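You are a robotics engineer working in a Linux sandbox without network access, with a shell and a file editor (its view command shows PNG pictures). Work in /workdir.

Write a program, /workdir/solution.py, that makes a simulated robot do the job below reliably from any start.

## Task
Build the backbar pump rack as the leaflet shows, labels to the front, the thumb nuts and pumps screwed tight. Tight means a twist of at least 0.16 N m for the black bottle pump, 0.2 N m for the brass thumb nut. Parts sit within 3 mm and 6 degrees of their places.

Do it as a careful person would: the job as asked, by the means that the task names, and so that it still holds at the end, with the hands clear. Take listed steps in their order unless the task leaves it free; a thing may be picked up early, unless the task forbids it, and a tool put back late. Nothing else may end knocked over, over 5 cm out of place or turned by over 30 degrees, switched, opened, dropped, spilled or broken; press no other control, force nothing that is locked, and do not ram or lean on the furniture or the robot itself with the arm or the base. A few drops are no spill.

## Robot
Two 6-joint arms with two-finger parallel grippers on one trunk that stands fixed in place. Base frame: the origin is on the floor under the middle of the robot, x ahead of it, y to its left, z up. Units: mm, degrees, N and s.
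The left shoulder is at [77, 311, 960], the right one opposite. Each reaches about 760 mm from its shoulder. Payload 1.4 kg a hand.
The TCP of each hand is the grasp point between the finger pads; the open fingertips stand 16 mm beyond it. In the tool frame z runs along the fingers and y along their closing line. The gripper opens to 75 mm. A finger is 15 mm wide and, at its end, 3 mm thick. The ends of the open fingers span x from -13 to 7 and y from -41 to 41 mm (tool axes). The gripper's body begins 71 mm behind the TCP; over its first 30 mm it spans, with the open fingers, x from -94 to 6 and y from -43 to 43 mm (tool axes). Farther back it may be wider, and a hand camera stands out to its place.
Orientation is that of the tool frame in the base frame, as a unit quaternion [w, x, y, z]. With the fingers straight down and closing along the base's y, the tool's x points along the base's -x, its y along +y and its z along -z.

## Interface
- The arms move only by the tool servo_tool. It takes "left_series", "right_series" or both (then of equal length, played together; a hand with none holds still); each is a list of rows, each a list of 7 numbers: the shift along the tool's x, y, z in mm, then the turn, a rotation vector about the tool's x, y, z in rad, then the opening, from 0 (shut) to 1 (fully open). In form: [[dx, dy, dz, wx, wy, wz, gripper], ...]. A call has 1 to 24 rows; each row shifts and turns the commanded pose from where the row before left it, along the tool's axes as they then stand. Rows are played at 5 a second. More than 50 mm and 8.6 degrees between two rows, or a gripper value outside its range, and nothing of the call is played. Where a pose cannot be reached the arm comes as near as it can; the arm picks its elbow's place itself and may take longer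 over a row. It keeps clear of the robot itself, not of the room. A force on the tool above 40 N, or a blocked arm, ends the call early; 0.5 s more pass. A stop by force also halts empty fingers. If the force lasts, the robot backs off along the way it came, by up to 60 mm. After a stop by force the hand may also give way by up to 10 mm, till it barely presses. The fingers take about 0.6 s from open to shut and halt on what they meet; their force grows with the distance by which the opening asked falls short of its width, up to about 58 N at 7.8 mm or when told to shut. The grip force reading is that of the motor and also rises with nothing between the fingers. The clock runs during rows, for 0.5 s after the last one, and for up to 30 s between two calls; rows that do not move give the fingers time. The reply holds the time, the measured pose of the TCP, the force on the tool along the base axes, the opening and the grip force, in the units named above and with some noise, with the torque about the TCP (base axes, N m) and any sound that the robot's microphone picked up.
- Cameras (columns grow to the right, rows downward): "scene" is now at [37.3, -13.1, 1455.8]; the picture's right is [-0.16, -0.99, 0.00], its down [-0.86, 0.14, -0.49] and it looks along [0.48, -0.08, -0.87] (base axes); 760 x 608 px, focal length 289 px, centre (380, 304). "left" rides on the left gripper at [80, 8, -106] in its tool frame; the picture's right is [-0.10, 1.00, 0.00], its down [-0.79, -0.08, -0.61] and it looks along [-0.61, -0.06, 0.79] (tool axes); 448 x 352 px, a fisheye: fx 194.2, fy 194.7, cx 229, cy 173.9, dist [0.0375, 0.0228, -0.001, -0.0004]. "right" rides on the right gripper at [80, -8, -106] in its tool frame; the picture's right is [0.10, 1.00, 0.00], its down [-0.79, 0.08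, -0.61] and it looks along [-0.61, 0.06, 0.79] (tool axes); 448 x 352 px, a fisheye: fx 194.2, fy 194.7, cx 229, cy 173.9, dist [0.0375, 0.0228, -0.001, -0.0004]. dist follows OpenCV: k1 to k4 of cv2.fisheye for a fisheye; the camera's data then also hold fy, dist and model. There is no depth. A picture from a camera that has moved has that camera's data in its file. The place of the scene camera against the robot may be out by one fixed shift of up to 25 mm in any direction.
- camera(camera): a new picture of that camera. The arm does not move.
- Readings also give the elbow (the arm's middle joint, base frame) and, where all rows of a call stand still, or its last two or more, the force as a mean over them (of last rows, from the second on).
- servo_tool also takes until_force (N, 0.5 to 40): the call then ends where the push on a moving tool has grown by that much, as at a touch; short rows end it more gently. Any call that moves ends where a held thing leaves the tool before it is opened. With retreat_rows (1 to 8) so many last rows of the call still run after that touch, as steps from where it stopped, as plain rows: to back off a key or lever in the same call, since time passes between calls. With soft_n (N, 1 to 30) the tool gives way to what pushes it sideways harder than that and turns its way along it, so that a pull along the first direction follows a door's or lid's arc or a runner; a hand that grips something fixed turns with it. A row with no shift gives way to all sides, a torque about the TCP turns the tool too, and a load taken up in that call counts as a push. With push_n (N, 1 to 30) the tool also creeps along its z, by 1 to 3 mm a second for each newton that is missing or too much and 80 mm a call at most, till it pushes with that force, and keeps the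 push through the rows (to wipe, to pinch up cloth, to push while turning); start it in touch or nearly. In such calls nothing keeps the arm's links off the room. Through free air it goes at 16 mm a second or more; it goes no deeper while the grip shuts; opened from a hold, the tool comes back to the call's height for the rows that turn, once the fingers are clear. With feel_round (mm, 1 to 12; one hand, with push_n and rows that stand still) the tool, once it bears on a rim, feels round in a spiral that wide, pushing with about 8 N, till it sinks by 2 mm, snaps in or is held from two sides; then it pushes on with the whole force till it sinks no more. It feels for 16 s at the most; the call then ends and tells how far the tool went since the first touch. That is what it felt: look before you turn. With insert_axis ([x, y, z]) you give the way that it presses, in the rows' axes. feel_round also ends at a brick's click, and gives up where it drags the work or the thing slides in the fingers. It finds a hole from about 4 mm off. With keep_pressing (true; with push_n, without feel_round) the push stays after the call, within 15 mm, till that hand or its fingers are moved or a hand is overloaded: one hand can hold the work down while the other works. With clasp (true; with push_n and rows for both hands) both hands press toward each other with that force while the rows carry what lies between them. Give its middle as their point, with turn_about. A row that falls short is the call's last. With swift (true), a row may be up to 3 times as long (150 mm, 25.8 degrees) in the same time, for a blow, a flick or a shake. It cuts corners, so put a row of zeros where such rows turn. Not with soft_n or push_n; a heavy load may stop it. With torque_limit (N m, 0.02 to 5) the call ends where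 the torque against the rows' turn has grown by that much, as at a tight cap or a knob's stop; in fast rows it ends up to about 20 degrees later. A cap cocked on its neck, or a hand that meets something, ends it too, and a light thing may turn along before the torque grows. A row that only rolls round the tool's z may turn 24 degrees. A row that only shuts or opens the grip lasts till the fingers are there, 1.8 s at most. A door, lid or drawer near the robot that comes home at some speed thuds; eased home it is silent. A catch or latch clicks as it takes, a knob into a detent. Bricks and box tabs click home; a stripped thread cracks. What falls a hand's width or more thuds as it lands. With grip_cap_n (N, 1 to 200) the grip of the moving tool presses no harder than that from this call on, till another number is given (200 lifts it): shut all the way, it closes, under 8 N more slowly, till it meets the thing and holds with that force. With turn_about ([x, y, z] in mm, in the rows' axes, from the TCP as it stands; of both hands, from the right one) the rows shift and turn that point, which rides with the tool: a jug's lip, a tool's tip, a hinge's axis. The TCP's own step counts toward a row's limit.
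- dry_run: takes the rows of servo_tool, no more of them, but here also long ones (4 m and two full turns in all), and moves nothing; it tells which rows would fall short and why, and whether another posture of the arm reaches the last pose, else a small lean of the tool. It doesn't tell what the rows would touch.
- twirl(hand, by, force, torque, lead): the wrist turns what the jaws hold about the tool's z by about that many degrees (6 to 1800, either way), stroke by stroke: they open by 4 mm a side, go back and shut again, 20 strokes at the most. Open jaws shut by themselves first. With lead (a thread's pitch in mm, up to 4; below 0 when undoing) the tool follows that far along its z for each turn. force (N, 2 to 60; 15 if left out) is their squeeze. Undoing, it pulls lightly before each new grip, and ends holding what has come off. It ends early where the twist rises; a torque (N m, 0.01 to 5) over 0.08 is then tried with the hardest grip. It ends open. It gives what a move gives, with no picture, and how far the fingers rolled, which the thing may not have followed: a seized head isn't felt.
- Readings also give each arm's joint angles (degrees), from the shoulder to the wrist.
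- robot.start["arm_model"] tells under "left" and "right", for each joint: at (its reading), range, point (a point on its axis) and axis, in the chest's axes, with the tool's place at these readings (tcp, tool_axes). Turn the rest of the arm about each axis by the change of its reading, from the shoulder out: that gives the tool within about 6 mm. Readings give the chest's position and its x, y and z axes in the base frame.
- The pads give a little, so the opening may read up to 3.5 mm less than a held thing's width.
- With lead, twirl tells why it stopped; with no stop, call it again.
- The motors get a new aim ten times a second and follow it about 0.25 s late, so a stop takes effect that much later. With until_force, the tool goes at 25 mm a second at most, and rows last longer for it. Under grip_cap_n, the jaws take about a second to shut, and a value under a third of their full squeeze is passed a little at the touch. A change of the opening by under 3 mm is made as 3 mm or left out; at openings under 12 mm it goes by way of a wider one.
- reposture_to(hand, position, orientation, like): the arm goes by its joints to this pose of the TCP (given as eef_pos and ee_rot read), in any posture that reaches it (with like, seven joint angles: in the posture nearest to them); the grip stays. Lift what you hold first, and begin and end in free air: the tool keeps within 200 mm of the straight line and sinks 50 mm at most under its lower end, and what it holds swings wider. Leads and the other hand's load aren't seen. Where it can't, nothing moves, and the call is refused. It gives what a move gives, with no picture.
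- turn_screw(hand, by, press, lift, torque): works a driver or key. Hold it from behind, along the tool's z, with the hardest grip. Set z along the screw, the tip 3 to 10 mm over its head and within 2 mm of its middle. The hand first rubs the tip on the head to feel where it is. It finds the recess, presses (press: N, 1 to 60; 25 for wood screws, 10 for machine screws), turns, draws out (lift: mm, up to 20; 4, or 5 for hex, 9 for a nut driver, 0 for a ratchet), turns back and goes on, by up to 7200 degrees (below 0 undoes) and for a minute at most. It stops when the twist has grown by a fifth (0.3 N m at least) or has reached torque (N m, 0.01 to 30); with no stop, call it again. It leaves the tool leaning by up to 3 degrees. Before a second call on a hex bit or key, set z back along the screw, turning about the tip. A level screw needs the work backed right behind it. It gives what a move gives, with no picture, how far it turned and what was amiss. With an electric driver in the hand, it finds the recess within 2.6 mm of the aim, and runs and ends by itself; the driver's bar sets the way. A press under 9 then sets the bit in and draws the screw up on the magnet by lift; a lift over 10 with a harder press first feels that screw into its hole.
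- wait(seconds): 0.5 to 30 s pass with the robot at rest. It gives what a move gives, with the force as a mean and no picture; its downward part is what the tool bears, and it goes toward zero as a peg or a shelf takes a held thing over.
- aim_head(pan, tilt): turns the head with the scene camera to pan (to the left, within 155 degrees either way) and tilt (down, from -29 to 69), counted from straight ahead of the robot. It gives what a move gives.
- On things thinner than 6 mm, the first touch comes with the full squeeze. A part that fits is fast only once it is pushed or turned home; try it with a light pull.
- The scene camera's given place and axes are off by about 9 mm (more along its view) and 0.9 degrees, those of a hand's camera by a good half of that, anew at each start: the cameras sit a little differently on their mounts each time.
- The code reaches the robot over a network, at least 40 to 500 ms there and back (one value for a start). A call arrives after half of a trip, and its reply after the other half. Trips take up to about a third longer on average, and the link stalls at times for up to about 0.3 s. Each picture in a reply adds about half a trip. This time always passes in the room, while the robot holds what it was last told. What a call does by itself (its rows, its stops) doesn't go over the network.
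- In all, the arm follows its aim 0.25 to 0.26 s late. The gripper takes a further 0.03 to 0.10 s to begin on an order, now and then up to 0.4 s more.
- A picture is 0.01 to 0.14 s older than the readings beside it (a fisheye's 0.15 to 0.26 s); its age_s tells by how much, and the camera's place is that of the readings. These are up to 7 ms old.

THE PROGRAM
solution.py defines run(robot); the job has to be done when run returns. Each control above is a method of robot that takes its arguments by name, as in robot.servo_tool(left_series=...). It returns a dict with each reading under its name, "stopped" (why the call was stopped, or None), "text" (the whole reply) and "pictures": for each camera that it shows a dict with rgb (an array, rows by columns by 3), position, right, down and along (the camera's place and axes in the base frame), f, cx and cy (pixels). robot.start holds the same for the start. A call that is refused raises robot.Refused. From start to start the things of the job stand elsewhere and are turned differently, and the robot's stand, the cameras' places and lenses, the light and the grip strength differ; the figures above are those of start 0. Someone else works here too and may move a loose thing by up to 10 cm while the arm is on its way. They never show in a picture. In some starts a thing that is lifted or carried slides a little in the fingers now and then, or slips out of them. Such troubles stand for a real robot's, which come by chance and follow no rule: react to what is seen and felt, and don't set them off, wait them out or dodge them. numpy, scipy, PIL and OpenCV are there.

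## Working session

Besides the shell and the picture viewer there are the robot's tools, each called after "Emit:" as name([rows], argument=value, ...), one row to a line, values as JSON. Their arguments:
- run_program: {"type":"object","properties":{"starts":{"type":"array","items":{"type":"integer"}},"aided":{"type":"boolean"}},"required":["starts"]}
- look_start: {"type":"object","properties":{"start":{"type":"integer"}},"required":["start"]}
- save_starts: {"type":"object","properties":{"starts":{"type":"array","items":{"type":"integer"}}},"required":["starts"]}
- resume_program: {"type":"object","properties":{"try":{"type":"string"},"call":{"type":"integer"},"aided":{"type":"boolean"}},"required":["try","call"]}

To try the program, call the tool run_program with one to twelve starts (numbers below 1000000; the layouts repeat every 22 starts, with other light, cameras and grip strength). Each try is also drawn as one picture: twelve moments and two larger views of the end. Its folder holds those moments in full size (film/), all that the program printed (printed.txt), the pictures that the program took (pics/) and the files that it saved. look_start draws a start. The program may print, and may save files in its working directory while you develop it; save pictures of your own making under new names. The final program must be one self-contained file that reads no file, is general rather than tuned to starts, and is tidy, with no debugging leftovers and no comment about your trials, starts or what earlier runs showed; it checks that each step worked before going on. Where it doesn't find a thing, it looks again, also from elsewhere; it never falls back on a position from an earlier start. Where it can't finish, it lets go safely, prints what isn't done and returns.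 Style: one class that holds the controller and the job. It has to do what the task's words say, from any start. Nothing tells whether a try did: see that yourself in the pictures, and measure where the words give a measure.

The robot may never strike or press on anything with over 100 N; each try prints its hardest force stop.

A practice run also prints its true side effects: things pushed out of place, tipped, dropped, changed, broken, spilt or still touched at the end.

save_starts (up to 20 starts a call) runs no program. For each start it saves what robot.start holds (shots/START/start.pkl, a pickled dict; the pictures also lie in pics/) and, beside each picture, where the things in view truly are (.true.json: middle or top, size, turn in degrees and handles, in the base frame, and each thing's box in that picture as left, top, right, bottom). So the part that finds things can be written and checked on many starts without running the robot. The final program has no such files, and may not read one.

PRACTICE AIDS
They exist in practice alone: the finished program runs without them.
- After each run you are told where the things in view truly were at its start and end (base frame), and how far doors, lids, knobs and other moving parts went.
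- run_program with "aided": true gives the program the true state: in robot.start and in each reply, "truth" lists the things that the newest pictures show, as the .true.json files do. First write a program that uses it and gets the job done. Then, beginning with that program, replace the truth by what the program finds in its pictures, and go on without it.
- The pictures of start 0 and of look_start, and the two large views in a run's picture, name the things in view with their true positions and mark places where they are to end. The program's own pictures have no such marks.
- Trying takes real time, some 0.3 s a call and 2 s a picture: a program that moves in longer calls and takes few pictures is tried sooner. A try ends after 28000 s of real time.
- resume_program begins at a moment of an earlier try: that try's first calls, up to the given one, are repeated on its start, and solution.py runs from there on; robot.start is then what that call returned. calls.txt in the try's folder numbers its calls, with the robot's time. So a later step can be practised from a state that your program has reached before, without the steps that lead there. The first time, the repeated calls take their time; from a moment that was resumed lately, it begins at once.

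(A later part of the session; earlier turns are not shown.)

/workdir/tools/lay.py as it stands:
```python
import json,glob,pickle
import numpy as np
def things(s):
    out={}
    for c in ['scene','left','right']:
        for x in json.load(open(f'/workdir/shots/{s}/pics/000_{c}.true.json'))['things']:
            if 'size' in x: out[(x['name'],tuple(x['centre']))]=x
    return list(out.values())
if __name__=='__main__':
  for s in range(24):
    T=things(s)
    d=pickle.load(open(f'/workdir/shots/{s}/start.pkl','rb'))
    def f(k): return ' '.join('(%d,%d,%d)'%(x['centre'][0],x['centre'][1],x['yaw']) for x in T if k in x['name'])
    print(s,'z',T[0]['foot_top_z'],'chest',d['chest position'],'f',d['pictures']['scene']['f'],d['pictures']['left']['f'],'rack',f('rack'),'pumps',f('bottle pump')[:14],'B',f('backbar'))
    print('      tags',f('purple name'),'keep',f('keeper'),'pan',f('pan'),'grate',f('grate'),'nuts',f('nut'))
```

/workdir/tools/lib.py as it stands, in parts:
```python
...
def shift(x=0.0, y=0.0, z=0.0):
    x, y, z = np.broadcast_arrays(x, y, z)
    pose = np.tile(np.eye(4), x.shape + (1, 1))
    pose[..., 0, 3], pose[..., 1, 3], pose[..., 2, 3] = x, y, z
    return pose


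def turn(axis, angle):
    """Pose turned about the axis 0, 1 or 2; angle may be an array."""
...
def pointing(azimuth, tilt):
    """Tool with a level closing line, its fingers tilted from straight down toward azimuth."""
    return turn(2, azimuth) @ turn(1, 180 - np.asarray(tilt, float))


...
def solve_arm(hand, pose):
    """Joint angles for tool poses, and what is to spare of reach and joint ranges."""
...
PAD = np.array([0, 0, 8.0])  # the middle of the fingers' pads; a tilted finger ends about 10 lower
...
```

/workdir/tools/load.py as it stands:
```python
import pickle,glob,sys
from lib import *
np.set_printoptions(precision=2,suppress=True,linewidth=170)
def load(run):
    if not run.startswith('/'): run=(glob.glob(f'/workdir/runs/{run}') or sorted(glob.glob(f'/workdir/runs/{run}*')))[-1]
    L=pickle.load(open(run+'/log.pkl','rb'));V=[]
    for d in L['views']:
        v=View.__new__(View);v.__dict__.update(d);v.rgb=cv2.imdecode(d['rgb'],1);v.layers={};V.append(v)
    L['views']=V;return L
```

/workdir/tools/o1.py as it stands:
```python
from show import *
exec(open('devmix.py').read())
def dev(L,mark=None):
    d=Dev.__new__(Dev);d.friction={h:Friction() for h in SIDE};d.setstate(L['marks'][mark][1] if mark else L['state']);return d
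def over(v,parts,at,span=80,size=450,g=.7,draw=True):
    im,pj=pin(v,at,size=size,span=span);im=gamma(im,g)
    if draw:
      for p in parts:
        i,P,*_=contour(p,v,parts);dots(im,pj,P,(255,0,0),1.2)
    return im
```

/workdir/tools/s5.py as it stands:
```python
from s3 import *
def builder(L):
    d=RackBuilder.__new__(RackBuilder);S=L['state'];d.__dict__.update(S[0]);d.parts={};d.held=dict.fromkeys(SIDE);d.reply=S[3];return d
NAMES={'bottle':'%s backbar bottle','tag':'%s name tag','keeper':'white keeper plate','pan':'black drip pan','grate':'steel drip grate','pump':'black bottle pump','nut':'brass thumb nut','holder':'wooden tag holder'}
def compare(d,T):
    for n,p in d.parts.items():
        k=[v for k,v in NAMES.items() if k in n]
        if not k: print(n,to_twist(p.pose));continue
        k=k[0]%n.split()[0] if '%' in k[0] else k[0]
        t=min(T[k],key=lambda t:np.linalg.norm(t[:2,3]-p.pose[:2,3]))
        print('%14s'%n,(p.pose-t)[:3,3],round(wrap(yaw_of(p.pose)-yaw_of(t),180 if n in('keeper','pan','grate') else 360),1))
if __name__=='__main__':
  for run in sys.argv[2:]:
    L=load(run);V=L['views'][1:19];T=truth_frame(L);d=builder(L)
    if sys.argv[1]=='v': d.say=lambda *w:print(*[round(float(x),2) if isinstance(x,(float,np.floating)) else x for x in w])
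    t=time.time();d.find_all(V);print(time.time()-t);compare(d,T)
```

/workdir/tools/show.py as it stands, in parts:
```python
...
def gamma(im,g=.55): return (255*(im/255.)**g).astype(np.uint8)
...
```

View /workdir/start0/pics/000_scene.png

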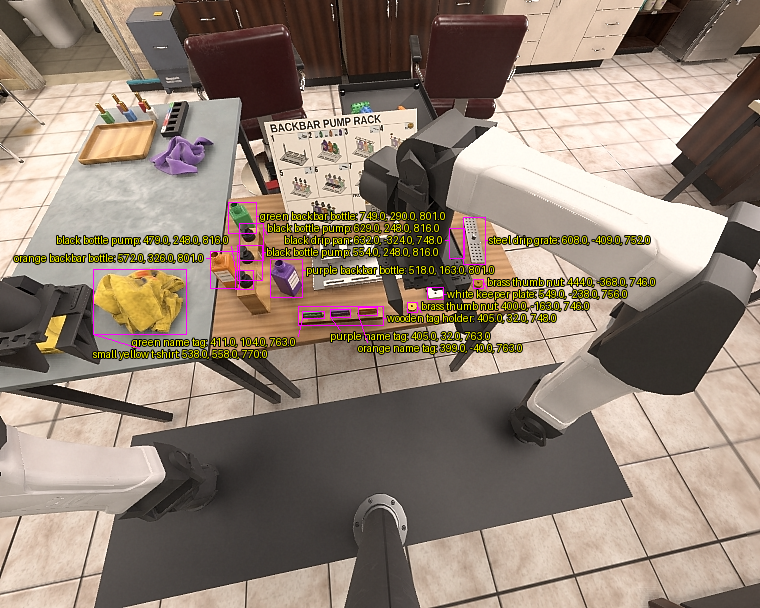

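```bash
cd /workdir/runs; for s in 2; do echo == $s; awk '/STEP 3/,/STEP 4/' 032_start$s/log.txt | grep -v "settle\|match" | cut -c1-220 | head -70; done
```

```text
== 2
=== STEP 3 ['keeper']
MARK step 3 call 143
143 270 plan keeper right [-0.27  8.84 29.38 39.64] -0.78 50.0 40.0
159 308 neared 1.21
160 310 closed 39.3 53.2
162 311 in hand keeper 0.7 48.29 [-0.02  0.03  6.07 -0.1  -4.06 -0.  ] [0.4  0.4  0.17 0.52 0.11 0.6 ] 39.3
165 323 in hand keeper 0.55 78.08 [ 0.02 -0.37  0.89  0.    0.88 -0.05] [0.39 0.27 0.18 0.48 0.12 0.22] 39.3
   ERR keeper [-0.3  3.4 -2.3] tilt 3 4.3 az 88 rack [524.0, 15.0, 801.0] -90.0
169 328 in hand keeper 0.73 50.17 [-0.03  0.09  5.45  0.   -4.19  0.04] [0.4  0.36 0.17 0.51 0.11 0.59] 39.3
   ERR keeper [-0.8  4.4  2.8] tilt 1 4.8 az 89 rack [524.0, 15.0, 801.0] -90.0
MARK keeper hovers call 173
174 338 touched 0 [-0.4  0. ] 0.66 [-0.22 -0.28 -1.81] [ 0.15  1.1  -0.57  0.23 -0.62 -0.06] 
175 341 lowered 10.59 [-2.   -3.61 27.13 -1.91  1.12  0.36] [-0.06 -0.2   0.55 -0.43  0.7  -0.36]
178 344 in hand keeper 0.73 51.24 [-0.    0.05  5.59 -0.03 -4.18  0.02] [0.4  0.35 0.18 0.53 0.11 0.59] 39.3
   ERR keeper [-0.   2.3  3.6] tilt 4 1.0 az 91 rack [524.0, 15.0, 801.0] -90.0
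184 355 touched 1 [-0.4  0. ] 0.42 [ 0.45 -0.84  3.4 ] [ 0.08  1.31 -0.59  0.41 -0.4   0.02] 
187 358 in hand keeper 0.7 48.86 [-0.    0.03  5.51  0.   -4.19  0.02] [0.4  0.35 0.18 0.53 0.11 0.59] 39.3
   ERR keeper [-0.2  2.5  3.7] tilt 3 1.1 az 90 rack [524.0, 15.0, 801.0] -90.0
194 372 touched 2 [-1.83  0.  ] 0.82 [-2.44 -0.87  1.33] [ 0.06  0.58 -0.09 -0.44 -0.83  0.05] 
199 379 in hand keeper 0.72 50.22 [-0.01  0.08  5.35  0.14 -4.23  0.04] [0.4  0.36 0.18 0.53 0.11 0.6 ] 39.3
   ERR keeper [-0.2  2.1  3.7] tilt 4 0.8 az 88 rack [524.0, 15.0, 801.0] -90.0
205 391 touched 3 [1.03 0.  ] 0.68 [ 1.98 -1.88  3.84] [ 0.07  1.48 -0.63  0.3  -0.61  0.1 ] 
208 394 in hand keeper 0.71 49.48 [-0.01  0.07  5.33  0.13 -4.23  0.04] [0.4  0.36 0.17 0.52 0.11 0.59] 39.3
   ERR keeper [0.3 1.9 3.6] tilt 3 1.2 az 88 rack [524.0, 15.0, 801.0] -90.0
214 406 touched 4 [-0.4  1.1] 0.43 [0.32 0.23 2.34] [ 0.04  1.44 -0.78  0.72 -0.42 -0.01] 
217 409 in hand keeper 0.73 51.26 [-0.    0.04  5.33  0.02 -4.3   0.02] [0.4  0.35 0.17 0.52 0.11 0.59] 39.3
   ERR keeper [-0.1  2.3  3.5] tilt 3 1.5 az 91 rack [524.0, 15.0, 801.0] -90.0
221 417 touched 5 [-0.4 -1.1] 0.68 [ 0.1  -1.82  1.33] [ 0.09  1.21 -0.26 -0.05 -0.65 -0.1 ] 
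223 418 in hand keeper 0.73 50.97 [-0.01  0.07  5.37  0.03 -4.31  0.03] [0.4  0.36 0.16 0.51 0.11 0.59] 39.3
   ERR keeper [-0.   2.7  3.7] tilt 3 1.0 az 89 rack [524.0, 15.0, 801.0] -90.0
225 423 touched 6 [-0.4  0. ] 0.47 [ 0.11 -0.71  2.27] [ 0.02  0.89 -0.22  0.11 -0.63  0.01] 
228 426 in hand keeper 0.72 50.65 [-0.01  0.05  5.32 -0.07 -4.34  0.02] [0.4  0.36 0.17 0.52 0.11 0.59] 39.3
   ERR keeper [0.6 2.4 4. ] tilt 2 2.0 az 90 rack [524.0, 15.0, 801.0] -90.0
229 428 touched 7 [-1.83  0.  ] 0.49 [-1.84  0.31 -1.76] [ 0.02  0.86 -0.28 -0.07 -0.75 -0.1 ] 
230 430 lowered 10.64 [-0.36  1.92 10.95  0.24  0.24 -0.05] [-0.13 -1.11 -0.11 -0.41 -1.55  0.26]
231 432 lowered 1.95 [-0.78  1.41  5.2   0.07  0.12 -0.02] [-0.07  0.72  0.5  -1.04 -1.36  0.22]
232 434 lowered -3 [-0.67  0.96  5.19 -0.12  0.07 -0.02] [ 0.13  1.02  0.91 -1.76 -1.16  0.22]
235 438 in hand keeper 0.74 51.74 [ 0.01  0.02  5.3   0.02 -4.32  0.01] [0.4  0.35 0.17 0.52 0.11 0.59] 39.3
   ERR keeper [0.5 2.4 3.7] tilt 5 2.0 az 92 rack [524.0, 15.0, 801.0] -90.0
237 442 touched 8 [1.03 0.  ] 0.53 [ 1.   -1.27  4.41] [ 0.06  1.29 -0.41  0.31 -0.82  0.02] 
240 445 in hand keeper 0.73 51.31 [ 0.01  0.01  5.28 -0.01 -4.35  0.01] [0.4  0.35 0.16 0.52 0.11 0.59] 39.3
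   ERR keeper [0.  2.7 3.4] tilt 5 1.2 az 90 rack [524.0, 15.0, 801.0] -90.0
243 451 touched 9 [-0.4  1.1] 0.43 [-0.61 -0.36  4.7 ] [ 0.12  1.25 -0.56  0.32 -0.67  0.26] 
246 454 in hand keeper 0.76 53.0 [ 0.01  0.01  5.25 -0.08 -4.38 -0.  ] [0.4  0.35 0.17 0.52 0.12 0.59] 39.3
   ERR keeper [-0.4  1.7  3.1] tilt 5 2.8 az 93 rack [524.0, 15.0, 801.0] -90.0
253 468 touched 10 [-0.4 -1.1] 0.26 [ 1.45 -2.25  4.82] [ 0.05  1.54 -0.04 -0.32 -0.13  0.11] 
256 471 in hand keeper 0.75 52.55 [ 0.    0.03  5.11 -0.06 -4.4   0.01] [0.4  0.36 0.17 0.52 0.12 0.59] 39.3
   ERR keeper [-0.4  2.   2.8] tilt 4 2.0 az 92 rack [524.0, 15.0, 801.0] -90.0
262 483 touched 11 [-1.83 -1.1 ] 0.47 [-1.96 -1.1  -4.05] [ 0.03  0.77 -0.01 -0.59 -0.89  0.1 ] 
263 485 lowered 8.35 [-1.86  0.66 13.5  -0.09  0.2   0.15] [ 0.2   0.69  1.41 -2.04 -1.21  0.64]
264 487 lowered 4.5 [-1.29 -0.64 10.13 -0.67  0.25  0.23] [ 0.58  0.87  0.65 -1.34 -0.04  0.7 ]
265 488 lowered 1.13 [-1.23 -0.98  7.22 -0.84  0.1   0.08] [ 0.62  0.93  0.48 -1.21  0.55  0.51]
266 490 lowered -1.78 [-2.36 -1.17  7.34 -1.   -0.22 -0.26] [ 0.7   1.    0.88 -1.5   0.69 -0.06]
269 494 in hand keeper 0.58 82.81 [-0.   -0.37  1.28  0.01  1.15 -0.15] [0.39 0.25 0.15 0.49 0.13 0.2 ] 39.3
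   ERR keeper [ 0.1  1.6 -0.8] tilt 6 6.2 az 92 rack [524.0, 15.0, 801.0] -90.0
277 510 touched 12 [-1.83  1.1 ] 0.81 [ 0.77 -2.03  8.53] [-0.09  1.72  0.06 -0.07  0.12  0.1 ] 
280 512 in hand keeper 0.76 52.43 [-0.    0.05  6.32 -0.02 -3.9   0.02] [0.4  0.37 0.17 0.53 0.11 0.6 ] 39.3
   ERR keeper [-1.   2.4  3.6] tilt 5 0.7 az 90 rack [524.0, 15.0, 801.0] -90.0
283 518 touched 13 [1.03 1.1 ] 0.47 [ 2.42 -0.97  3.54] [ 0.02  1.4  -0.1  -0.16 -0.58 -0.02] 
286 522 in hand keeper 0.52 74.36 [ 0.   -0.19  1.17  0.08  1.11  0.11] [0.39 0.28 0.16 0.49 0.13 0.21] 39.3
   ERR keeper [-0.   1.9 -0.5] tilt 4 4.2 az 91 rack [524.0, 15.0, 801.0] -90.0
291 532 touched 14 [ 1.03 -1.1 ] 0.64 [ 2.17 -3.45  7.57] [ 0.02  1.84 -0.66  0.52 -0.44  0.2 ] 
294 535 in hand keeper 0.72 49.48 [-0.01  0.05  6.25 -0.1  -3.95  0.01] [0.4  0.36 0.18 0.54 0.12 0.6 ] 39.3
   ERR keeper [0.3 2.5 3.8] tilt 3 3.7 az 92 rack [524.0, 15.0, 801.0] -90.0
298 543 touched 15 [-3.26  0.  ] 0.67 [-3.71  0.74 -3.3 ] [ 0.09  1.01 -0.45  0.1  -0.77 -0.02] 
299 545 lowered 9.1 [-0.16  1.98  6.6   0.34  0.61  0.27] [-0.25  0.7  -0.16 -0.01 -1.69  0.05]
300 547 lowered -2.4 [-0.36  0.88  6.8  -0.27  0.41  0.17] [-0.04  1.34  0.78 -1.58 -1.06  0.69]
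303 551 in hand keeper 0.76 52.56 [ 0.    0.04  6.22 -0.12 -3.97  0.02] [0.4  0.36 0.17 0.52 0.11 0.6 ] 39.3
   ERR keeper [-0.4  1.1  3.8] tilt 6 1.9 az 91 rack [524.0, 15.0, 801.0] -90.0
308 561 touched 16 [2.46 0.  ] 0.57 [ 2.68 -0.81  6.88] [ 0.02  1.74 -0.57  0.23 -0.62  0.05] 
```

```bash
cd /workdir/tools; python3 t4.py 0 1 2 3 4 5 6 7 8 9 10 > /tmp/t4a.txt 2>&1 & python3 t4.py 11 12 13 14 15 16 17 18 19 20 21 > /tmp/t4b.txt 2>&1; wait; cat /tmp/t4a.txt /tmp/t4b.txt
```

```text
0 575 l-45/55(8,10,76) l-15/60(7,10,62) RELAY-23,0:r-15/50(8,10,65) r80/51(-9,5,19)y-78 r11 l0/45(5,8,40)Sl13/55 r38/45(7,8,70)Sr19/65 l-15/70(3,9,45)Sr12/40 l-7/60(5,8,52)Sl12/75 l0/60(5,8,69)Sl10/70 r90/45(0,3,60)y-5 r0w2 r38/50(7,9,73) l0/30(7,9,48) r0/30(7,10,47) l0/45(6,9,34)w50 5
1 475 l-68/40(9,10,83) l-15/40(8,10,52) l-53/45(7,10,49) r90/40(3,6,47)y-5 r0 r60/45(5,8,41)Sl19/40 r75/35(6,8,58)Sr19/25 l-23/50(5,8,41)Sr19/40 l-30/45(7,9,57)Sr19/40 l-23/40(7,8,69)Sl19/40 r90/35(1,3,74)y-4 r0w2 r23/45(7,10,58) l-90/35(6,8,61) r90/40(6,8,66) l0/30(4,9,24)w50 7
2 525 l45/65(2,10,35) l-45/45(9,10,76) l-8/50(7,10,45) r85/50(-1,8,45)y-126 r6 l-8/50(3,8,21)Sl19/40 r53/40(7,8,77)Sr19/65 l-15/55(5,7,52)Sr16/40 l-7/50(7,8,61)Sl15/50 l-7/45(7,8,80)Sl17/40 r90/40(1,3,73)y-5 r0w2 r22/45(7,10,55) l0/30(7,9,54) l0/30(6,9,39) l0/30(6,9,40)w50 8
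3 525 l-52/60(5,10,37) l-45/45(8,10,76) l-68/45(1,9,16) r85/50(-1,8,45)y-126 r6 l15/45(3,8,19)Sl19/40 r53/40(7,8,73)Sr19/65 l-15/55(5,7,52)Sr16/40 l-7/50(7,8,61)Sl15/50 l-7/45(7,8,80)Sl17/40 r90/40(1,3,73)y-5 r0w2 r23/45(7,10,55) l0/30(6,9,37) r0/30(7,10,48) l0/30(6,9,40)w50 5
4 525 l15/40(9,10,86) l-38/45(9,10,86) l-45/45(8,10,66) r85/50(-1,8,41)y-126 r6 l0/45(2,8,19)Sl19/40 r45/40(7,8,71)Sr18/60 l-7/50(6,8,60)Sr13/40 l0/45(8,9,73)Sl16/40 l7/45(7,8,86)Sl19/40 r90/40(1,3,59)y-5 r0w2 r22/45(6,9,46) l0/30(6,9,41) r0/30(6,10,39) l0/30(7,9,49)w50 6
5 575 l-8/50(7,10,60) l-8/65(4,9,31) r30/55(7,10,47) r80/51(-9,5,19)y-78 r11 RELAY-68,200:l0/50(7,8,76)Sl13/55 r38/45(7,8,71)Sr19/65 l-15/70(3,9,45)Sr12/40 l-7/60(5,8,52)Sl12/75 l0/60(5,8,69)Sl10/70 r90/45(0,3,60)y-5 r0w2 r38/50(6,9,54) l0/30(7,9,45) r0/30(7,10,55) r0/30(6,9,37)w50 16
6 525 l-30/35(8,10,80) l-22/45(8,10,78) l-15/45(7,10,63) r85/50(-1,8,41)y-126 r6 l22/45(4,8,26)Sl19/40 r45/40(7,8,71)Sr18/60 l-7/50(6,8,60)Sr13/40 l0/45(8,9,73)Sl16/40 l7/45(7,8,86)Sl19/40 r90/40(1,3,59)y-5 r0w2 r45/45(4,6,53) l0/30(7,9,47) r0/30(6,10,39) l0/30(7,9,49)w50 5
7 575 l-30/45(8,10,78) l22/60(2,10,22) l-15/55(7,10,62) l-82/56(-9,5,20)y6 r11 l0/45(5,8,32)Sl16/40 r45/50(7,8,64)Sr17/65 l0/60(6,9,58)Sr10/70 l0/55(6,8,75)Sl14/50 l0/50(7,8,92)Sl14/40 r90/50(0,3,55)y-6 r0w2 r0/50(6,10,45) l0/30(7,9,59) l0/35(7,10,39) l0/30(7,9,56)w50 7
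8 525 l-7/40(9,10,81) l-30/45(8,10,73) l-38/50(7,10,62) r85/50(-2,8,38)y-126 r6 l-8/50(4,8,29)Sl19/40 r53/40(7,8,77)Sr19/65 l-15/55(5,7,52)Sr16/40 l-7/50(7,8,61)Sl15/50 l-7/45(7,8,80)Sl17/40 r90/40(1,3,73)y-5 r0w2 r0/45(7,10,48) l0/30(7,9,52) r0/30(6,10,38) l0/30(6,9,40)w50 7
9 525 l-30/45(8,10,67) l-38/50(6,10,47) r-15/45(8,10,53) r83/40(0,6,35)y-17 r6 r53/50(6,8,49)Sl15/40 r22/35(7,8,83)Sr19/55 r30/75(3,10,47)Sr19/35 l-23/60(5,8,50)Sr17/40 l0/50(6,8,56)Sr12/40 r90/35(2,3,92)y-4 r0w2 r30/45(8,9,82) r0/30(6,9,40) r0/30(7,9,58) r90/40(5,8,52)w5 7
10 525 l23/65(2,10,32) l-52/50(6,10,39) r-45/50(6,10,47) r83/40(0,6,35)y-17 r6 r60/50(6,8,57)Sl15/40 r30/35(7,8,78)Sr19/55 r30/75(3,10,47)Sr19/35 l-23/60(5,8,50)Sr17/40 l0/50(6,8,56)Sr12/40 r90/35(2,3,92)y-4 r0w2 r22/45(8,10,78) l0/30(6,9,42) r0/30(6,10,36) r90/40(4,8,38)w5 7
11 525 RELAY-23,-45:l15/45(8,10,71) l-23/40(8,10,59) l-7/50(7,10,45) r85/50(-2,8,38)y-126 r6 l15/45(5,8,42)Sl19/40 r37/40(8,8,82)Sr19/65 l-15/55(5,7,52)Sr16/40 l-7/50(7,8,61)Sl15/50 l-7/45(7,8,80)Sl17/40 r90/40(1,3,73)y-5 r0w2 r45/50(6,8,65) l0/30(6,9,43) r0/30(6,10,41) l0/30(6,9,40)w50 8
12 475 l-38/50(8,10,69) l-60/35(8,10,82) l-53/40(8,10,64) l-90/40(1,5,28)y5 r0 l15/45(4,8,32)Sl19/30 r68/35(7,8,72)Sr19/50 l-30/40(6,8,62)Sr18/40 l0/45(8,9,66)Sl19/40 l0/30(8,9,88)Sl19/40 r90/40(1,3,56)y-5 r0w2 r7/45(5,10,32) l0/30(6,9,38) r90/40(5,8,53) l0/30(6,9,40)w50 11
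13 525 l-60/45(8,10,81) --orange bottle l-45/50(7,10,61) r85/50(-1,8,41)y-126 r6 l7/45(3,8,22)Sl19/40 r37/40(7,8,83)Sr19/65 l-15/55(5,7,52)Sr16/40 l-7/50(7,8,61)Sl15/50 l-7/45(7,8,80)Sl17/40 r90/40(1,3,73)y-5 r0w2 r15/45(7,10,53) l0/30(6,9,44) r0/30(7,10,44) l0/30(6,9,40)w50 9
14 525 l-60/45(9,10,81) l-53/60(6,10,42) l-30/50(7,10,57) r76/41(-3,5,34)y-17 r11 l7/50(3,8,20)Sl19/40 r45/40(7,8,76)Sr19/65 l-15/55(5,7,52)Sr16/40 l-7/50(7,8,61)Sl15/50 l-7/45(7,8,80)Sl17/40 r90/40(1,3,73)y-5 r0w2 r30/45(7,9,58) l0/30(7,9,44) r90/40(6,8,59) l0/30(6,9,40)w50 7
15 475 l0/35(8,10,87) l-68/40(9,10,89) l-38/50(8,10,63) l-90/35(0,6,22)y4 r0 l7/50(4,8,27)Sl19/30 r60/40(7,8,79)Sr19/50 l-30/40(6,8,62)Sr18/40 l0/45(8,9,66)Sl19/40 l0/30(8,9,88)Sl19/40 r90/40(1,3,56)y-5 r0w2 r30/45(6,9,40) l-90/35(5,8,48) r90/40(5,8,53) l-90/35(6,8,62)w5 9
16 475 l-60/35(9,10,102) l7/40(8,10,66) l-60/40(8,10,71) l-90/35(1,6,26)y4 r0 l8/45(2,8,21)Sl19/30 r60/35(7,8,72)Sr19/50 l-30/40(6,8,62)Sr18/40 l0/45(8,9,66)Sl19/40 l0/30(8,9,88)Sl19/40 r90/40(1,3,56)y-5 r0w2 r23/45(6,10,37) l0/30(6,9,44) l-90/40(6,8,57) l0/30(6,9,40)w50 10
17 525 l-15/45(9,10,72) l-53/50(6,10,42) l-38/50(6,10,32) r76/41(-1,5,49)y-17 r11 r60/50(5,8,34)Sl17/40 r38/35(7,8,76)Sr19/60 l-15/60(4,8,43)Sr18/40 l-23/55(6,8,59)Sr15/40 l-7/45(7,8,69)Sl15/40 r90/35(2,3,80)y-4 r0w2 r30/45(7,9,69) l0/30(6,9,43) r0/30(7,10,44) r90/40(5,8,43)w5 8
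18 487 r38/75(1,8,56) r30/50(9,10,81) r-23/40(9,10,107) r90/30(4,6,77)y-3 r0 r52/35(6,8,57)Sr19/50 r75/30(6,9,44)Sr19/25 r60/50(6,7,73)Sr19/30 r60/55(6,8,60)Sr19/25 r60/60(3,8,39)Sr19/35 r90/35(2,3,81)y-4 r0w2 r-7/45(8,10,88) r0/30(8,9,102) r0/30(8,10,68) r0/30(8,9,81)w50 9
19 525 l-45/35(8,10,81) l7/40(9,10,83) l-15/45(9,10,73) l-83/40(0,5,38)y17 r6 l38/45(5,8,40)Sl19/40 r52/45(6,8,66)Sr17/70 l-7/50(7,8,69)Sl16/40 l0/45(8,9,84)Sl18/40 l7/40(7,8,100)Sl19/40 r90/45(0,3,45)y-5 r0w2 r52/50(5,7,49) l0/30(8,9,61) l0/30(7,10,43) l0/30(7,9,59)w50 7
20 525 l7/40(9,10,100) l-53/45(9,10,98) l-45/60(7,10,60) l-83/40(0,6,37)y17 r6 l15/45(5,8,40)Sl19/40 r52/45(7,8,64)Sr17/70 l-7/50(7,8,69)Sl16/40 l0/45(8,9,84)Sl18/40 l7/40(7,8,100)Sl19/40 r90/50(0,2,58)y-6 r0w2 r52/50(5,7,49) l0/30(7,9,57) l0/30(6,10,39) l0/30(7,9,59)w50 5
21 525 l15/55(5,10,45) r0/50(8,10,55) r45/65(5,10,47) r83/40(0,6,35)y-17 r6 r60/50(6,8,57)Sl15/40 r38/35(7,8,87)Sr19/55 r38/75(2,10,49)Sr19/35 l-23/60(5,8,50)Sr17/40 l0/50(6,8,56)Sr12/40 r90/35(2,3,92)y-4 r0w2 r22/45(8,10,78) l0/30(7,9,48) r0/35(7,10,47) r90/40(5,8,47)w5 5
```

```bash
cd /workdir/runs; for s in 0 1 3 5; do echo == $s; awk '/STEP 3/,/STEP [45]/' 032_start$s/log.txt | grep -v "settle\|match" | cut -c1-170 | head -24; done
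```

```text
== 0
=== STEP 3 ['keeper']
MARK step 3 call 510
510 855 plan keeper right [-6.72  5.73 17.94 28.73] -1.12 45.0 40.0
521 880 neared 1.03
522 881 closed 39.1 44.9
524 882 in hand keeper 0.83 138.56 [-0.12  0.05  1.7   0.05  0.42  0.97] [0.36 0.14 0.13 0.4  0.08 0.12] 39.1
527 890 in hand keeper 0.67 111.7 [-0.11 -0.25  1.66  0.14 -0.03  1.15] [0.34 0.15 0.14 0.39 0.13 0.16] 39.1
   ERR keeper [ 1.  -0.5 -0.1] tilt 13 13.0 az 102 rack [574.0, -35.0, 801.0] -90.0
532 897 in hand keeper 0.76 126.75 [-0.11 -0.24  1.68  0.1   0.    1.07] [0.34 0.15 0.13 0.38 0.13 0.13] 39.1
   ERR keeper [ 0.4  0.2 -1.3] tilt 13 13.1 az 102 rack [574.0, -35.0, 801.0] -90.0
MARK keeper hovers call 532
533 900 touched 0 [-0.4  0. ] 0.31 [-0.58  1.87 -5.32] [ 0.04  0.88 -0.69  0.16 -0.21  0.1 ] 
534 901 lowered 7.08 [-0.87  0.41  5.82 -0.02  0.31 -0.15] [-0.13 -0.81 -0.12  0.06 -0.84  0.26]
535 903 lowered -3 [-1.59 -0.6   5.87 -0.42  0.59 -0.07] [-0.11  1.25 -0.25 -1.19 -0.47 -0.39]
537 905 in hand keeper 0.75 125.3 [-0.14 -0.27  1.67  0.08 -0.03  1.03] [0.34 0.16 0.13 0.39 0.13 0.14] 39.1
   ERR keeper [1.  1.1 0.9] tilt 15 14.7 az 104 rack [574.0, -35.0, 801.0] -90.0
546 921 touched 1 [-0.4  0. ] 2.5 [-0.52  4.58 -3.38] [-0.02  0.86 -0.46 -0.22 -0.33  0.32] 
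547 922 lowered 9.02 [-1.05  1.71 10.89 -0.05  0.62 -0.12] [ 0.31  0.91 -1.32  0.93  0.11  0.2 ]
548 924 lowered 1.87 [-0.73  1.68  5.58 -0.01  0.55 -0.12] [ 0.28  1.14 -1.31  0.69 -0.21 -0.01]
549 926 lowered -3 [-1.11  0.88  4.02 -0.05  0.66 -0.12] [ 0.2   1.29 -0.85 -0.06 -0.6  -0.33]
552 929 in hand keeper 0.77 127.83 [-0.17 -0.29  1.67  0.02 -0.11  1.05] [0.34 0.16 0.13 0.39 0.13 0.13] 39.1
   ERR keeper [ 0.3  0.6 -1.2] tilt 15 14.7 az 104 rack [574.0, -35.0, 801.0] -90.0
561 946 touched 2 [-1.83  0.  ] 0.65 [-1.39  3.41 -5.98] [-0.06  0.87 -0.62  0.09 -0.45  0.05] 
562 948 lowered 6.42 [-1.15  1.12  7.67 -0.11  0.49 -0.2 ] [-0.05  0.91 -1.18  1.26 -0.79  0.22]
== 1
=== STEP 3 ['keeper']
MARK step 3 call 73
73 146 plan keeper right [ 3.2   6.   33.27 45.73] -2.31 40.0 40.0
87 179 neared 0.83
88 181 closed 38.9 47.5
90 182 in hand keeper 0.82 103.94 [-0.18 -0.23  0.54  0.04  0.08 -0.58] [0.24 0.13 0.14 0.42 0.1  0.09] 38.9
93 190 in hand keeper 0.77 98.19 [-0.14 -0.24  0.51 -0.02 -0.03 -0.48] [0.27 0.13 0.16 0.43 0.11 0.11] 38.9
   ERR keeper [2.1 1.6 0.7] tilt 1 0.3 az 90 rack [474.0, -35.0, 801.0] -90.0
96 194 in hand keeper 0.78 99.52 [ 0.04 -0.26  0.59 -0.16 -0.05 -0.61] [0.24 0.13 0.14 0.44 0.09 0.09] 38.9
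   ERR keeper [ 2.4  1.4 -0.6] tilt 1 0.6 az 89 rack [474.0, -35.0, 801.0] -90.0
MARK keeper hovers call 98
99 200 touched 0 [-0.4  0. ] 0.44 [-0.02 -0.67 -0.46] [ 0.19  0.79  0.27 -0.66 -0.31  0.23] 
102 203 in hand keeper 0.81 103.07 [ 0.04 -0.27  0.62 -0.17 -0.68 -0.62] [0.24 0.13 0.14 0.43 0.09 0.09] 38.9
   ERR keeper [2.7 0.8 0.2] tilt 1 0.9 az 90 rack [474.0, -35.0, 801.0] -90.0
106 211 touched 1 [-0.4  0. ] 0.48 [-0.01 -0.52 -1.43] [ 0.04  0.59  0.08 -0.36 -0.44 -0.02] 
107 213 lowered 10.97 [-1.81 -1.95 22.43 -0.32  1.02  0.15] [-0.24 -0.29  0.88 -1.26 -0.93 -0.29]
110 216 in hand keeper 0.79 99.71 [-0.05 -0.24  0.64  0.04 -1.29 -0.45] [0.28 0.14 0.16 0.42 0.1  0.11] 38.9
   ERR keeper [2.  0.7 0.3] tilt 2 1.9 az 91 rack [474.0, -35.0, 801.0] -90.0
113 222 touched 2 [-1.83  0.  ] 0.4 [-1.94 -0.03  0.01] [ 0.11  0.7  -0.22 -0.21 -0.3   0.2 ] 
116 225 in hand keeper 0.78 99.31 [-0.02 -0.33  0.59 -0.25 -1.31 -0.62] [0.25 0.14 0.14 0.43 0.09 0.09] 38.9
   ERR keeper [ 2.7 -0.3  1. ] tilt 1 0.9 az 90 rack [474.0, -35.0, 801.0] -90.0
120 233 touched 3 [1.03 0.  ] 0.21 [ 1.32 -0.24  1.71] [ 0.12  0.88 -0.59  0.21 -0.32  0.01] 
122 234 in hand keeper 0.82 103.76 [-0.14 -0.28  0.56 -0.21 -1.25 -0.62] [0.26 0.14 0.14 0.43 0.09 0.1 ] 38.9
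   ERR keeper [2.7 0.7 0.4] tilt 1 1.2 az 91 rack [474.0, -35.0, 801.0] -90.0
== 3
=== STEP 3 ['keeper']
MARK step 3 call 74
74 169 plan keeper right [-0.5   6.   30.22 39.93] -5.06 55.0 40.0
87 206 neared 1.25
88 208 closed 39.1 46.8
90 210 in hand keeper 0.66 51.88 [-0.24 -0.02 -0.81  0.27 -0.67 -0.21] [0.18 0.38 0.14 0.2  0.06 0.2 ] 39.1
93 218 in hand keeper 0.69 54.89 [-0.57  0.18 -0.9   0.03 -0.74  0.25] [0.11 0.37 0.15 0.17 0.07 0.19] 39.1
   ERR keeper [0.4 1.  2.6] tilt 6 6.2 az 98 rack [524.0, 15.0, 801.0] -90.0
96 223 in hand keeper 0.65 50.03 [ 0.06  0.03 -0.8   0.03 -0.89  0.14] [0.15 0.37 0.15 0.23 0.07 0.2 ] 39.1
   ERR keeper [0.3 1.  1.9] tilt 7 7.3 az 99 rack [524.0, 15.0, 801.0] -90.0
MARK keeper hovers call 97
98 229 touched 0 [-0.4  0. ] 0.24 [-0.69  0.96 -3.17] [ 0.06  1.07 -0.79  0.35  0.01 -0.13] 
99 230 lowered 9.23 [-1.03  0.67 10.62  0.51 -0.06 -0.4 ] [-0.28  0.64  0.83 -1.45 -1.02  0.01]
100 232 lowered 1.67 [-1.22 -0.34  9.36 -0.2   0.13 -0.18] [-0.2   1.12  0.98 -1.64 -0.34 -1.02]
102 234 in hand keeper 0.6 42.97 [-0.35 -0.13  5.3   0.04  1.09 -0.97] [0.15 0.36 0.16 0.17 0.08 0.19] 38.9
   ERR keeper [ 0.5  1.  -3.9] tilt 8 8.4 az 101 rack [524.0, 15.0, 801.0] -90.0
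110 252 touched 1 [-0.4  0. ] 0.72 [-0.88  0.64 -3.08] [ 0.13  0.89 -0.32  0.1  -0.08 -0.09] 
111 254 lowered 9.32 [-2.8   0.35 12.18 -0.19  0.94  0.16] [ 0.36  0.95 -0.9   0.85  0.19 -0.1 ]
112 256 lowered 3.41 [-4.02 -0.26 12.06 -0.12  0.63 -0.12] [ 0.34  1.09  0.24 -1.88 -0.23  0.48]
115 260 in hand keeper 0.66 47.26 [-0.01 -0.07  6.13 -0.14  1.37 -0.4 ] [0.14 0.36 0.16 0.16 0.07 0.19] 38.9
   ERR keeper [ 0.4  0.7 -4.2] tilt 8 7.8 az 102 rack [524.0, 15.0, 801.0] -90.0
118 268 touched 2 [-1.83  0.  ] 0.52 [-2.19 -0.45  2.28] [ 0.11  1.1  -0.19 -0.17  0.09 -0.03] 
121 272 in hand keeper 0.57 41.11 [ 0.03  0.02  5.84 -0.06  1.16  0.17] [0.15 0.37 0.16 0.19 0.08 0.2 ] 38.9
   ERR keeper [ 0.3  0.5 -4.2] tilt 7 6.4 az 99 rack [524.0, 15.0, 801.0] -90.0
== 5
=== STEP 3 ['keeper']
MARK step 3 call 43
43 78 plan keeper right [-9.12  6.    5.35 14.68] -2.78 55.0 40.0
55 125 neared 0.36
56 127 closed 38.8 54.3
58 128 in hand keeper 0.64 53.02 [-0.04 -0.13  0.68 -0.3   0.25 -0.48] [0.19 0.37 0.15 0.23 0.08 0.22] 38.8
61 137 in hand keeper 0.59 49.16 [-0.5  -0.01  1.67  0.22  1.04 -0.8 ] [0.21 0.34 0.21 0.23 0.13 0.21] 38.8
   ERR keeper [ 0.4 -0.5 -3.7] tilt 13 13.2 az 107 rack [574.0, -35.0, 801.0] -90.0
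66 145 in hand keeper 0.54 44.65 [ 0.03 -0.13  0.8  -0.26  0.45 -0.47] [0.2  0.35 0.21 0.24 0.12 0.22] 38.8
   ERR keeper [ 0.4  0.4 -1. ] tilt 12 12.0 az 106 rack [574.0, -35.0, 801.0] -90.0
MARK keeper hovers call 74
75 164 touched 0 [-0.4  0. ] 1.18 [ 0.55  1.7  -9.09] [ 0.16  0.49 -0.65  0.71  0.44 -0.07] 
76 165 lowered 3.31 [-0.95 -1.24 10.04 -0.17  0.25  0.04] [-0.07 -0.31  1.05 -1.52 -0.51  0.21]
77 167 lowered 1.01 [-0.46  1.09  0.61 -0.18  0.32 -0.19] [ 0.06  1.09 -0.58  0.1   0.03  0.21]
DONE keeper [  0.56   0.83   0.65   0.09  -0.05 179.95] <617 -34 850 y90 t0> <574 -35 801 y-90 t0>
=== STEP 4 ['nut 1', 'nut 2']
```

```bash
cd /workdir/tools; cat show.py; cat > k3.py <<'E'
from o1 import *
L=load('032_start2');d=dev(L,'step 3')
V=[v for v in L['views'] if 143<=v.call<=172]
print([v.call for v in V])
ims=[cv2.resize(gamma(v.rgb[::-1,::-1].copy(),.8),None,fx=1.3,fy=1.3) for v in V[:6]]
while len(ims)<6: ims.append(ims[0]*0)
cv2.imwrite('../v/a.png',np.vstack([np.hstack(ims[:3]),np.hstack(ims[3:])])[...,::-1])
E
rm -f ../v/a.png; python3 k3.py
```

```text
from load import *
def pin(v,at,up=(0,0,1),size=600,span=200,aspect=1.):
    """virtual pinhole view aimed at a world point; returns image and projector"""
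    z=unit(np.array(at,float)-v.pose[:3,3]);x=unit(np.cross(z,up));y=np.cross(z,x);R=np.c_[x,y,z]
    f=size/span*np.linalg.norm(np.array(at)-v.pose[:3,3]);W=int(size*aspect)
    r,c=np.indices((size,W));d=np.dstack([(c-W/2)/f,(r-size/2)/f,np.ones((size,W))])@R.T
    uv=v.project(d+v.pose[:3,3]).astype(np.float32)
    im=cv2.remap(v.rgb,uv[...,0],uv[...,1],cv2.INTER_CUBIC)
    def pj(P):
        L=(np.asarray(P,float)-v.pose[:3,3])@R;return L[...,:2]/np.maximum(L[...,2:],1)*f+[W/2,size/2]
    return im,pj
def lines(im,pj,Ls,col=(255,0,0),t=1):
    for L in Ls: cv2.polylines(im,[(pj(L)*16).round().astype(np.int32)],False,col,t,cv2.LINE_AA,4)
def dots(im,pj,P,col=(255,0,0),r=1):
    for p in pj(P): cv2.circle(im,tuple((p*16).round().astype(int).tolist()),int(16*r),col,-1,cv2.LINE_AA,4)
def boxl(lo,hi,T=np.eye(4)):
    C=np.array(list(itertools.product(*zip(lo,hi))),float)
    return [apply(T,C[[i,j]]) for i in range(8) for j in range(i) if bin(i^j).count('1')==1]
def circ(c,r,T=np.eye(4)):
    a=np.linspace(0,2*np.pi,40);return [apply(T,np.array(c)+r*np.c_[np.cos(a),np.sin(a),0*a])]
def sheet(ims,cols,fn='/workdir/v/a.png',labels=None):
    h=max(i.shape[0] for i in ims);w=max(i.shape[1] for i in ims);W=np.zeros((-(-len(ims)//cols)*h,cols*w,3),np.uint8)
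    for k,i in enumerate(ims):
        W[k//cols*h:k//cols*h+i.shape[0],k%cols*w:k%cols*w+i.shape[1]]=i
        cv2.putText(W,str(labels[k] if labels is not None else k),(k%cols*w+4,k//cols*h+14),0,.5,(255,255,0))
    cv2.imwrite(fn,W[...,::-1])
def gamma(im,g=.55): return (255*(im/255.)**g).astype(np.uint8)
def ortho(V,F,ar,br,scale=4,axes=(0,1,2),level=0,mind=.35,maxd=330,top=8):
    """plane of frame F: picture's up = axes[0], left = axes[1]"""
    a=np.arange(ar[1],ar[0],-1/scale);b=np.arange(br[1],br[0],-1/scale)
    P=np.zeros((len(a),len(b),3));P[...,axes[0]]=a[:,None];P[...,axes[1]]=b[None];P[...,axes[2]]=level
    P=apply(F,P.reshape(-1,3)).reshape(P.shape);S=[];Q=[]
    for v in V:
        d=v.pose[:3,3]-P;dist=np.linalg.norm(d,axis=-1);c=np.abs(d@F[:3,axes[2]])/dist
        uv=v.project(P).astype(np.float32);ok=v.inside(uv)&(c>mind)&(dist<maxd)&(uv[...,1]<140+np.abs(np.abs(uv[...,0]-228)-50)*.6)
        if ok.mean()<.05: continue
        S.append(cv2.remap(v.rgb,uv[...,0],uv[...,1],cv2.INTER_CUBIC));Q.append(np.where(ok,(c/dist)**3*1e6,0))
    S=np.array(S,np.float32);Q=np.array(Q,np.float32)
    im=((S*Q[...,None]).sum(0)/(Q.sum(0)[...,None]+1e-9)).clip(0,255).astype(np.uint8)
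    for k in range(int(np.ceil(ar[0]/10))*10,int(ar[1]),10):
        r=int((ar[1]-k)*scale);im[r,::6]=(255,0,0);cv2.putText(im,str(k),(0,r+3),0,.33,(255,0,255))
    for k in range(int(np.ceil(br[0]/10))*10,int(br[1]),10):
        c=int((br[1]-k)*scale);im[::6,c]=(255,0,0);cv2.putText(im,str(k),(c-10,im.shape[0]-3),0,.3,(255,0,255))
    return im
[143, 148, 150, 153, 156, 162, 165, 169]
```

View /workdir/v/a.png

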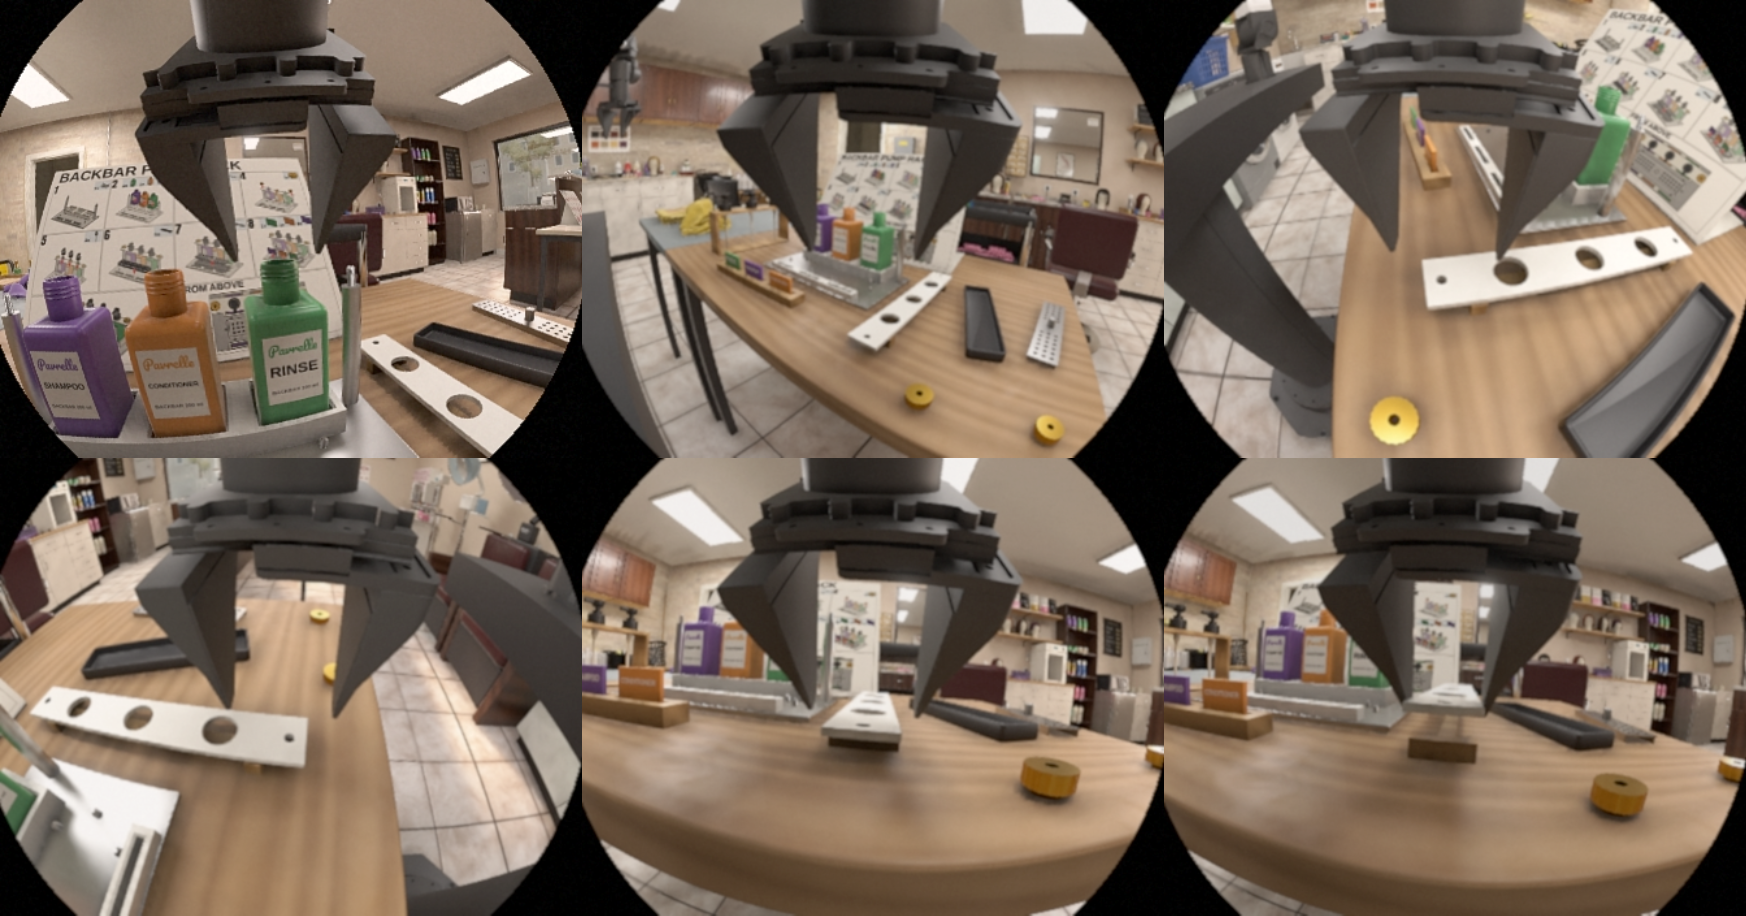

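```bash
cd /workdir/tools; cat p1.py; cat > k4.py <<'E'
from load import *
for rx,ry in ((475,-35),(475,65),(525,15),(525,65),(525,-35),(525,-85),(525,115),(575,-35),(575,65)):
    s='%d %4d '%(rx,ry)
    for roll in (0,8,16,22,28):
        b=[]
        for hand,sg in (('right',1),('left',-1)):
            for y in (0,36):
                t=np.arange(25,56,5.)
                P=shift(rx+42.3,ry-sg*y,740+108+7)@turn(1,-roll)@pointing(90*sg,t)@shift(*-PAD)
                sp=np.minimum(solve_arm(hand,P)[1],solve_arm(hand,shift(z=40)@P)[1]);b.append((sp.max(),hand[0],y,t[sp.argmax()]))
        s+=' | r%d '%roll+' '.join('%3d%s%d/%d'%max(x for x in b if x[2]==y) for y in (0,36))
    print(s)
E
python3 k4.py
```

```text
from s5 import *
from lay import things
def layout(s):
    T=things(s);P=sorted([t for t in T if 'bottle pump' in t['name']],key=lambda t:t['centre'][0])
    F=flat_pose(*P[1]['centre'][:2],740,P[0]['yaw']+90)@shift(15.5+5.6,-283.5)
    d=RackBuilder.__new__(RackBuilder);d.base={h:inverse(F) for h in SIDE};d.zeros={h:np.zeros(6) for h in SIDE};d.held=dict.fromkeys(SIDE)
    d.parts={'rack':Part('rack',SHAPES['rack'],np.eye(4)),'leaflet':Part('leaflet',SHAPES['leaflet'],shift(135)),'stand':Part('stand',SHAPES['stand'],shift(-12.5,283.5))}
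    cnt={}
    for t in T:
        p=inverse(F)@flat_pose(*t['centre'][:2],740,t['yaw']+90);n=t['name'];w=n.split()
        if 'backbar' in n: k,z=w[0]+' bottle',0
        elif 'name tag' in n: k,z=w[0]+' tag',5
        elif 'keeper' in n: k,z='keeper',14
        elif 'pump' in n and 'bottle' in n: k,z='pump',103;p=p@shift(5.6)
        elif w[-1] in('pan','grate','nut','holder'): k,z=w[-1],0
        else: continue
        name=k
        if k in('pump','nut'): cnt[k]=cnt.get(k,0)+1;name=f'{k} {cnt[k]}'
        d.parts[name]=Part(name,SHAPES[k],p@shift(z=z))
    d.parts['rest']=Part('rest',SHAPES['rest'],d.parts['keeper'].pose@shift(z=-14))
    return d,F
def steps():
    two=lambda *p:[shift(*p),shift(*p)@turn(2,180)]
    ys=(72,0,-72)
    return ([(f'{c} bottle',two(42,y,BASE_TOP)) for c,y in zip(COLOURS,ys)]+[('keeper',two(42,0,POST_TOP))]
      +[(f'nut {k+1}',list(shift(42,y,POST_TOP+PLATE)@turn(2,np.arange(0,360,30)))) for k,y in enumerate((123,-123))]
      +[(f'pump {k+1}',list(shift(42,y,115)@turn(2,np.arange(0,360,30)))) for k,y in enumerate(ys)]
      +[('pan',two(PAN_X,0,BASE_TOP)),('grate',two(PAN_X,0,BASE_TOP+2))]+[(f'{c} tag',[shift(SLOT_X,y,BASE_TOP)]) for c,y in zip(COLOURS,ys)])
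if __name__=='__main__':
  for s in map(int,sys.argv[1:]):
    d,F=layout(s);out=[];t=time.time()
    for name,goals in steps():
        if name not in d.parts: out.append('?');continue
        try:
            h,g,w,goal=d.plan(name,goals);P=goal@g
            out.append('%s%d/%d(%d,%d)'%(h[0],round(np.degrees(np.arctan2(P[1,2],P[0,2]))),round(180-lean_of(P)),d.report[1],d.report[2])+('y%d'%P[1,3] if name in('keeper','pan') else '')+('w%d'%w if name in ('pan','green tag') else ''))
        except Trouble: out.append('--'+name);goal=goals[0]
        d.parts[name].pose=goal
    print(s,int(F[0,3]),' '.join(out),round(time.time()-t),flush=True)
475  -35  | r0  63r0/55  66r36/55 | r8  81r0/50  85r36/50 | r16  90r0/50  95r36/45 | r22  88r0/50  94r36/45 | r28  90r0/55  96r36/50
475   65  | r0  66l0/55  66l36/55 | r8  85l0/50  84l36/45 | r16  93l0/45  95l36/35 | r22  94l0/50  94l36/35 | r28  95l0/50  92l36/35
525   15  | r0  12l0/55  16l36/55 | r8  39l0/55  44l36/55 | r16  65l0/55  71l36/55 | r22  84l0/55  86l36/50 | r28  90l0/55  95l36/50
525   65  | r0  17l0/55  17l36/55 | r8  45l0/55  46l36/55 | r16  72l0/55  73l36/55 | r22  89l0/50  87l36/45 | r28  95l0/45  92l36/30
525  -35  | r0  15r0/55  17r36/55 | r8  42r0/55  45r36/55 | r16  68r0/55  73r36/55 | r22  84r0/55  90r36/50 | r28  91r0/50  93r36/45
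525  -85  | r0  18r0/55  16r36/55 | r8  46r0/55  45r36/55 | r16  74r0/55  71r36/50 | r22  89r0/50  85r36/35 | r28  93r0/35  90r36/25
525  115  | r0  17l0/55  13l36/55 | r8  45l0/55  41l36/55 | r16  71l0/55  70l36/50 | r22  86l0/40  81l36/25 | r28  91l0/25  84l36/25
575  -35  | r0 -33r0/55 -30r36/55 | r8  -5r0/55  -2r36/55 | r16  21r0/55  24r36/55 | r22  40r0/55  45r36/55 | r28  59r0/55  65r36/55
575   65  | r0 -31l0/55 -31l36/55 | r8  -3l0/55  -2l36/55 | r16  24l0/55  25l36/55 | r22  44l0/55  46l36/55 | r28  64l0/55  67l36/55
```

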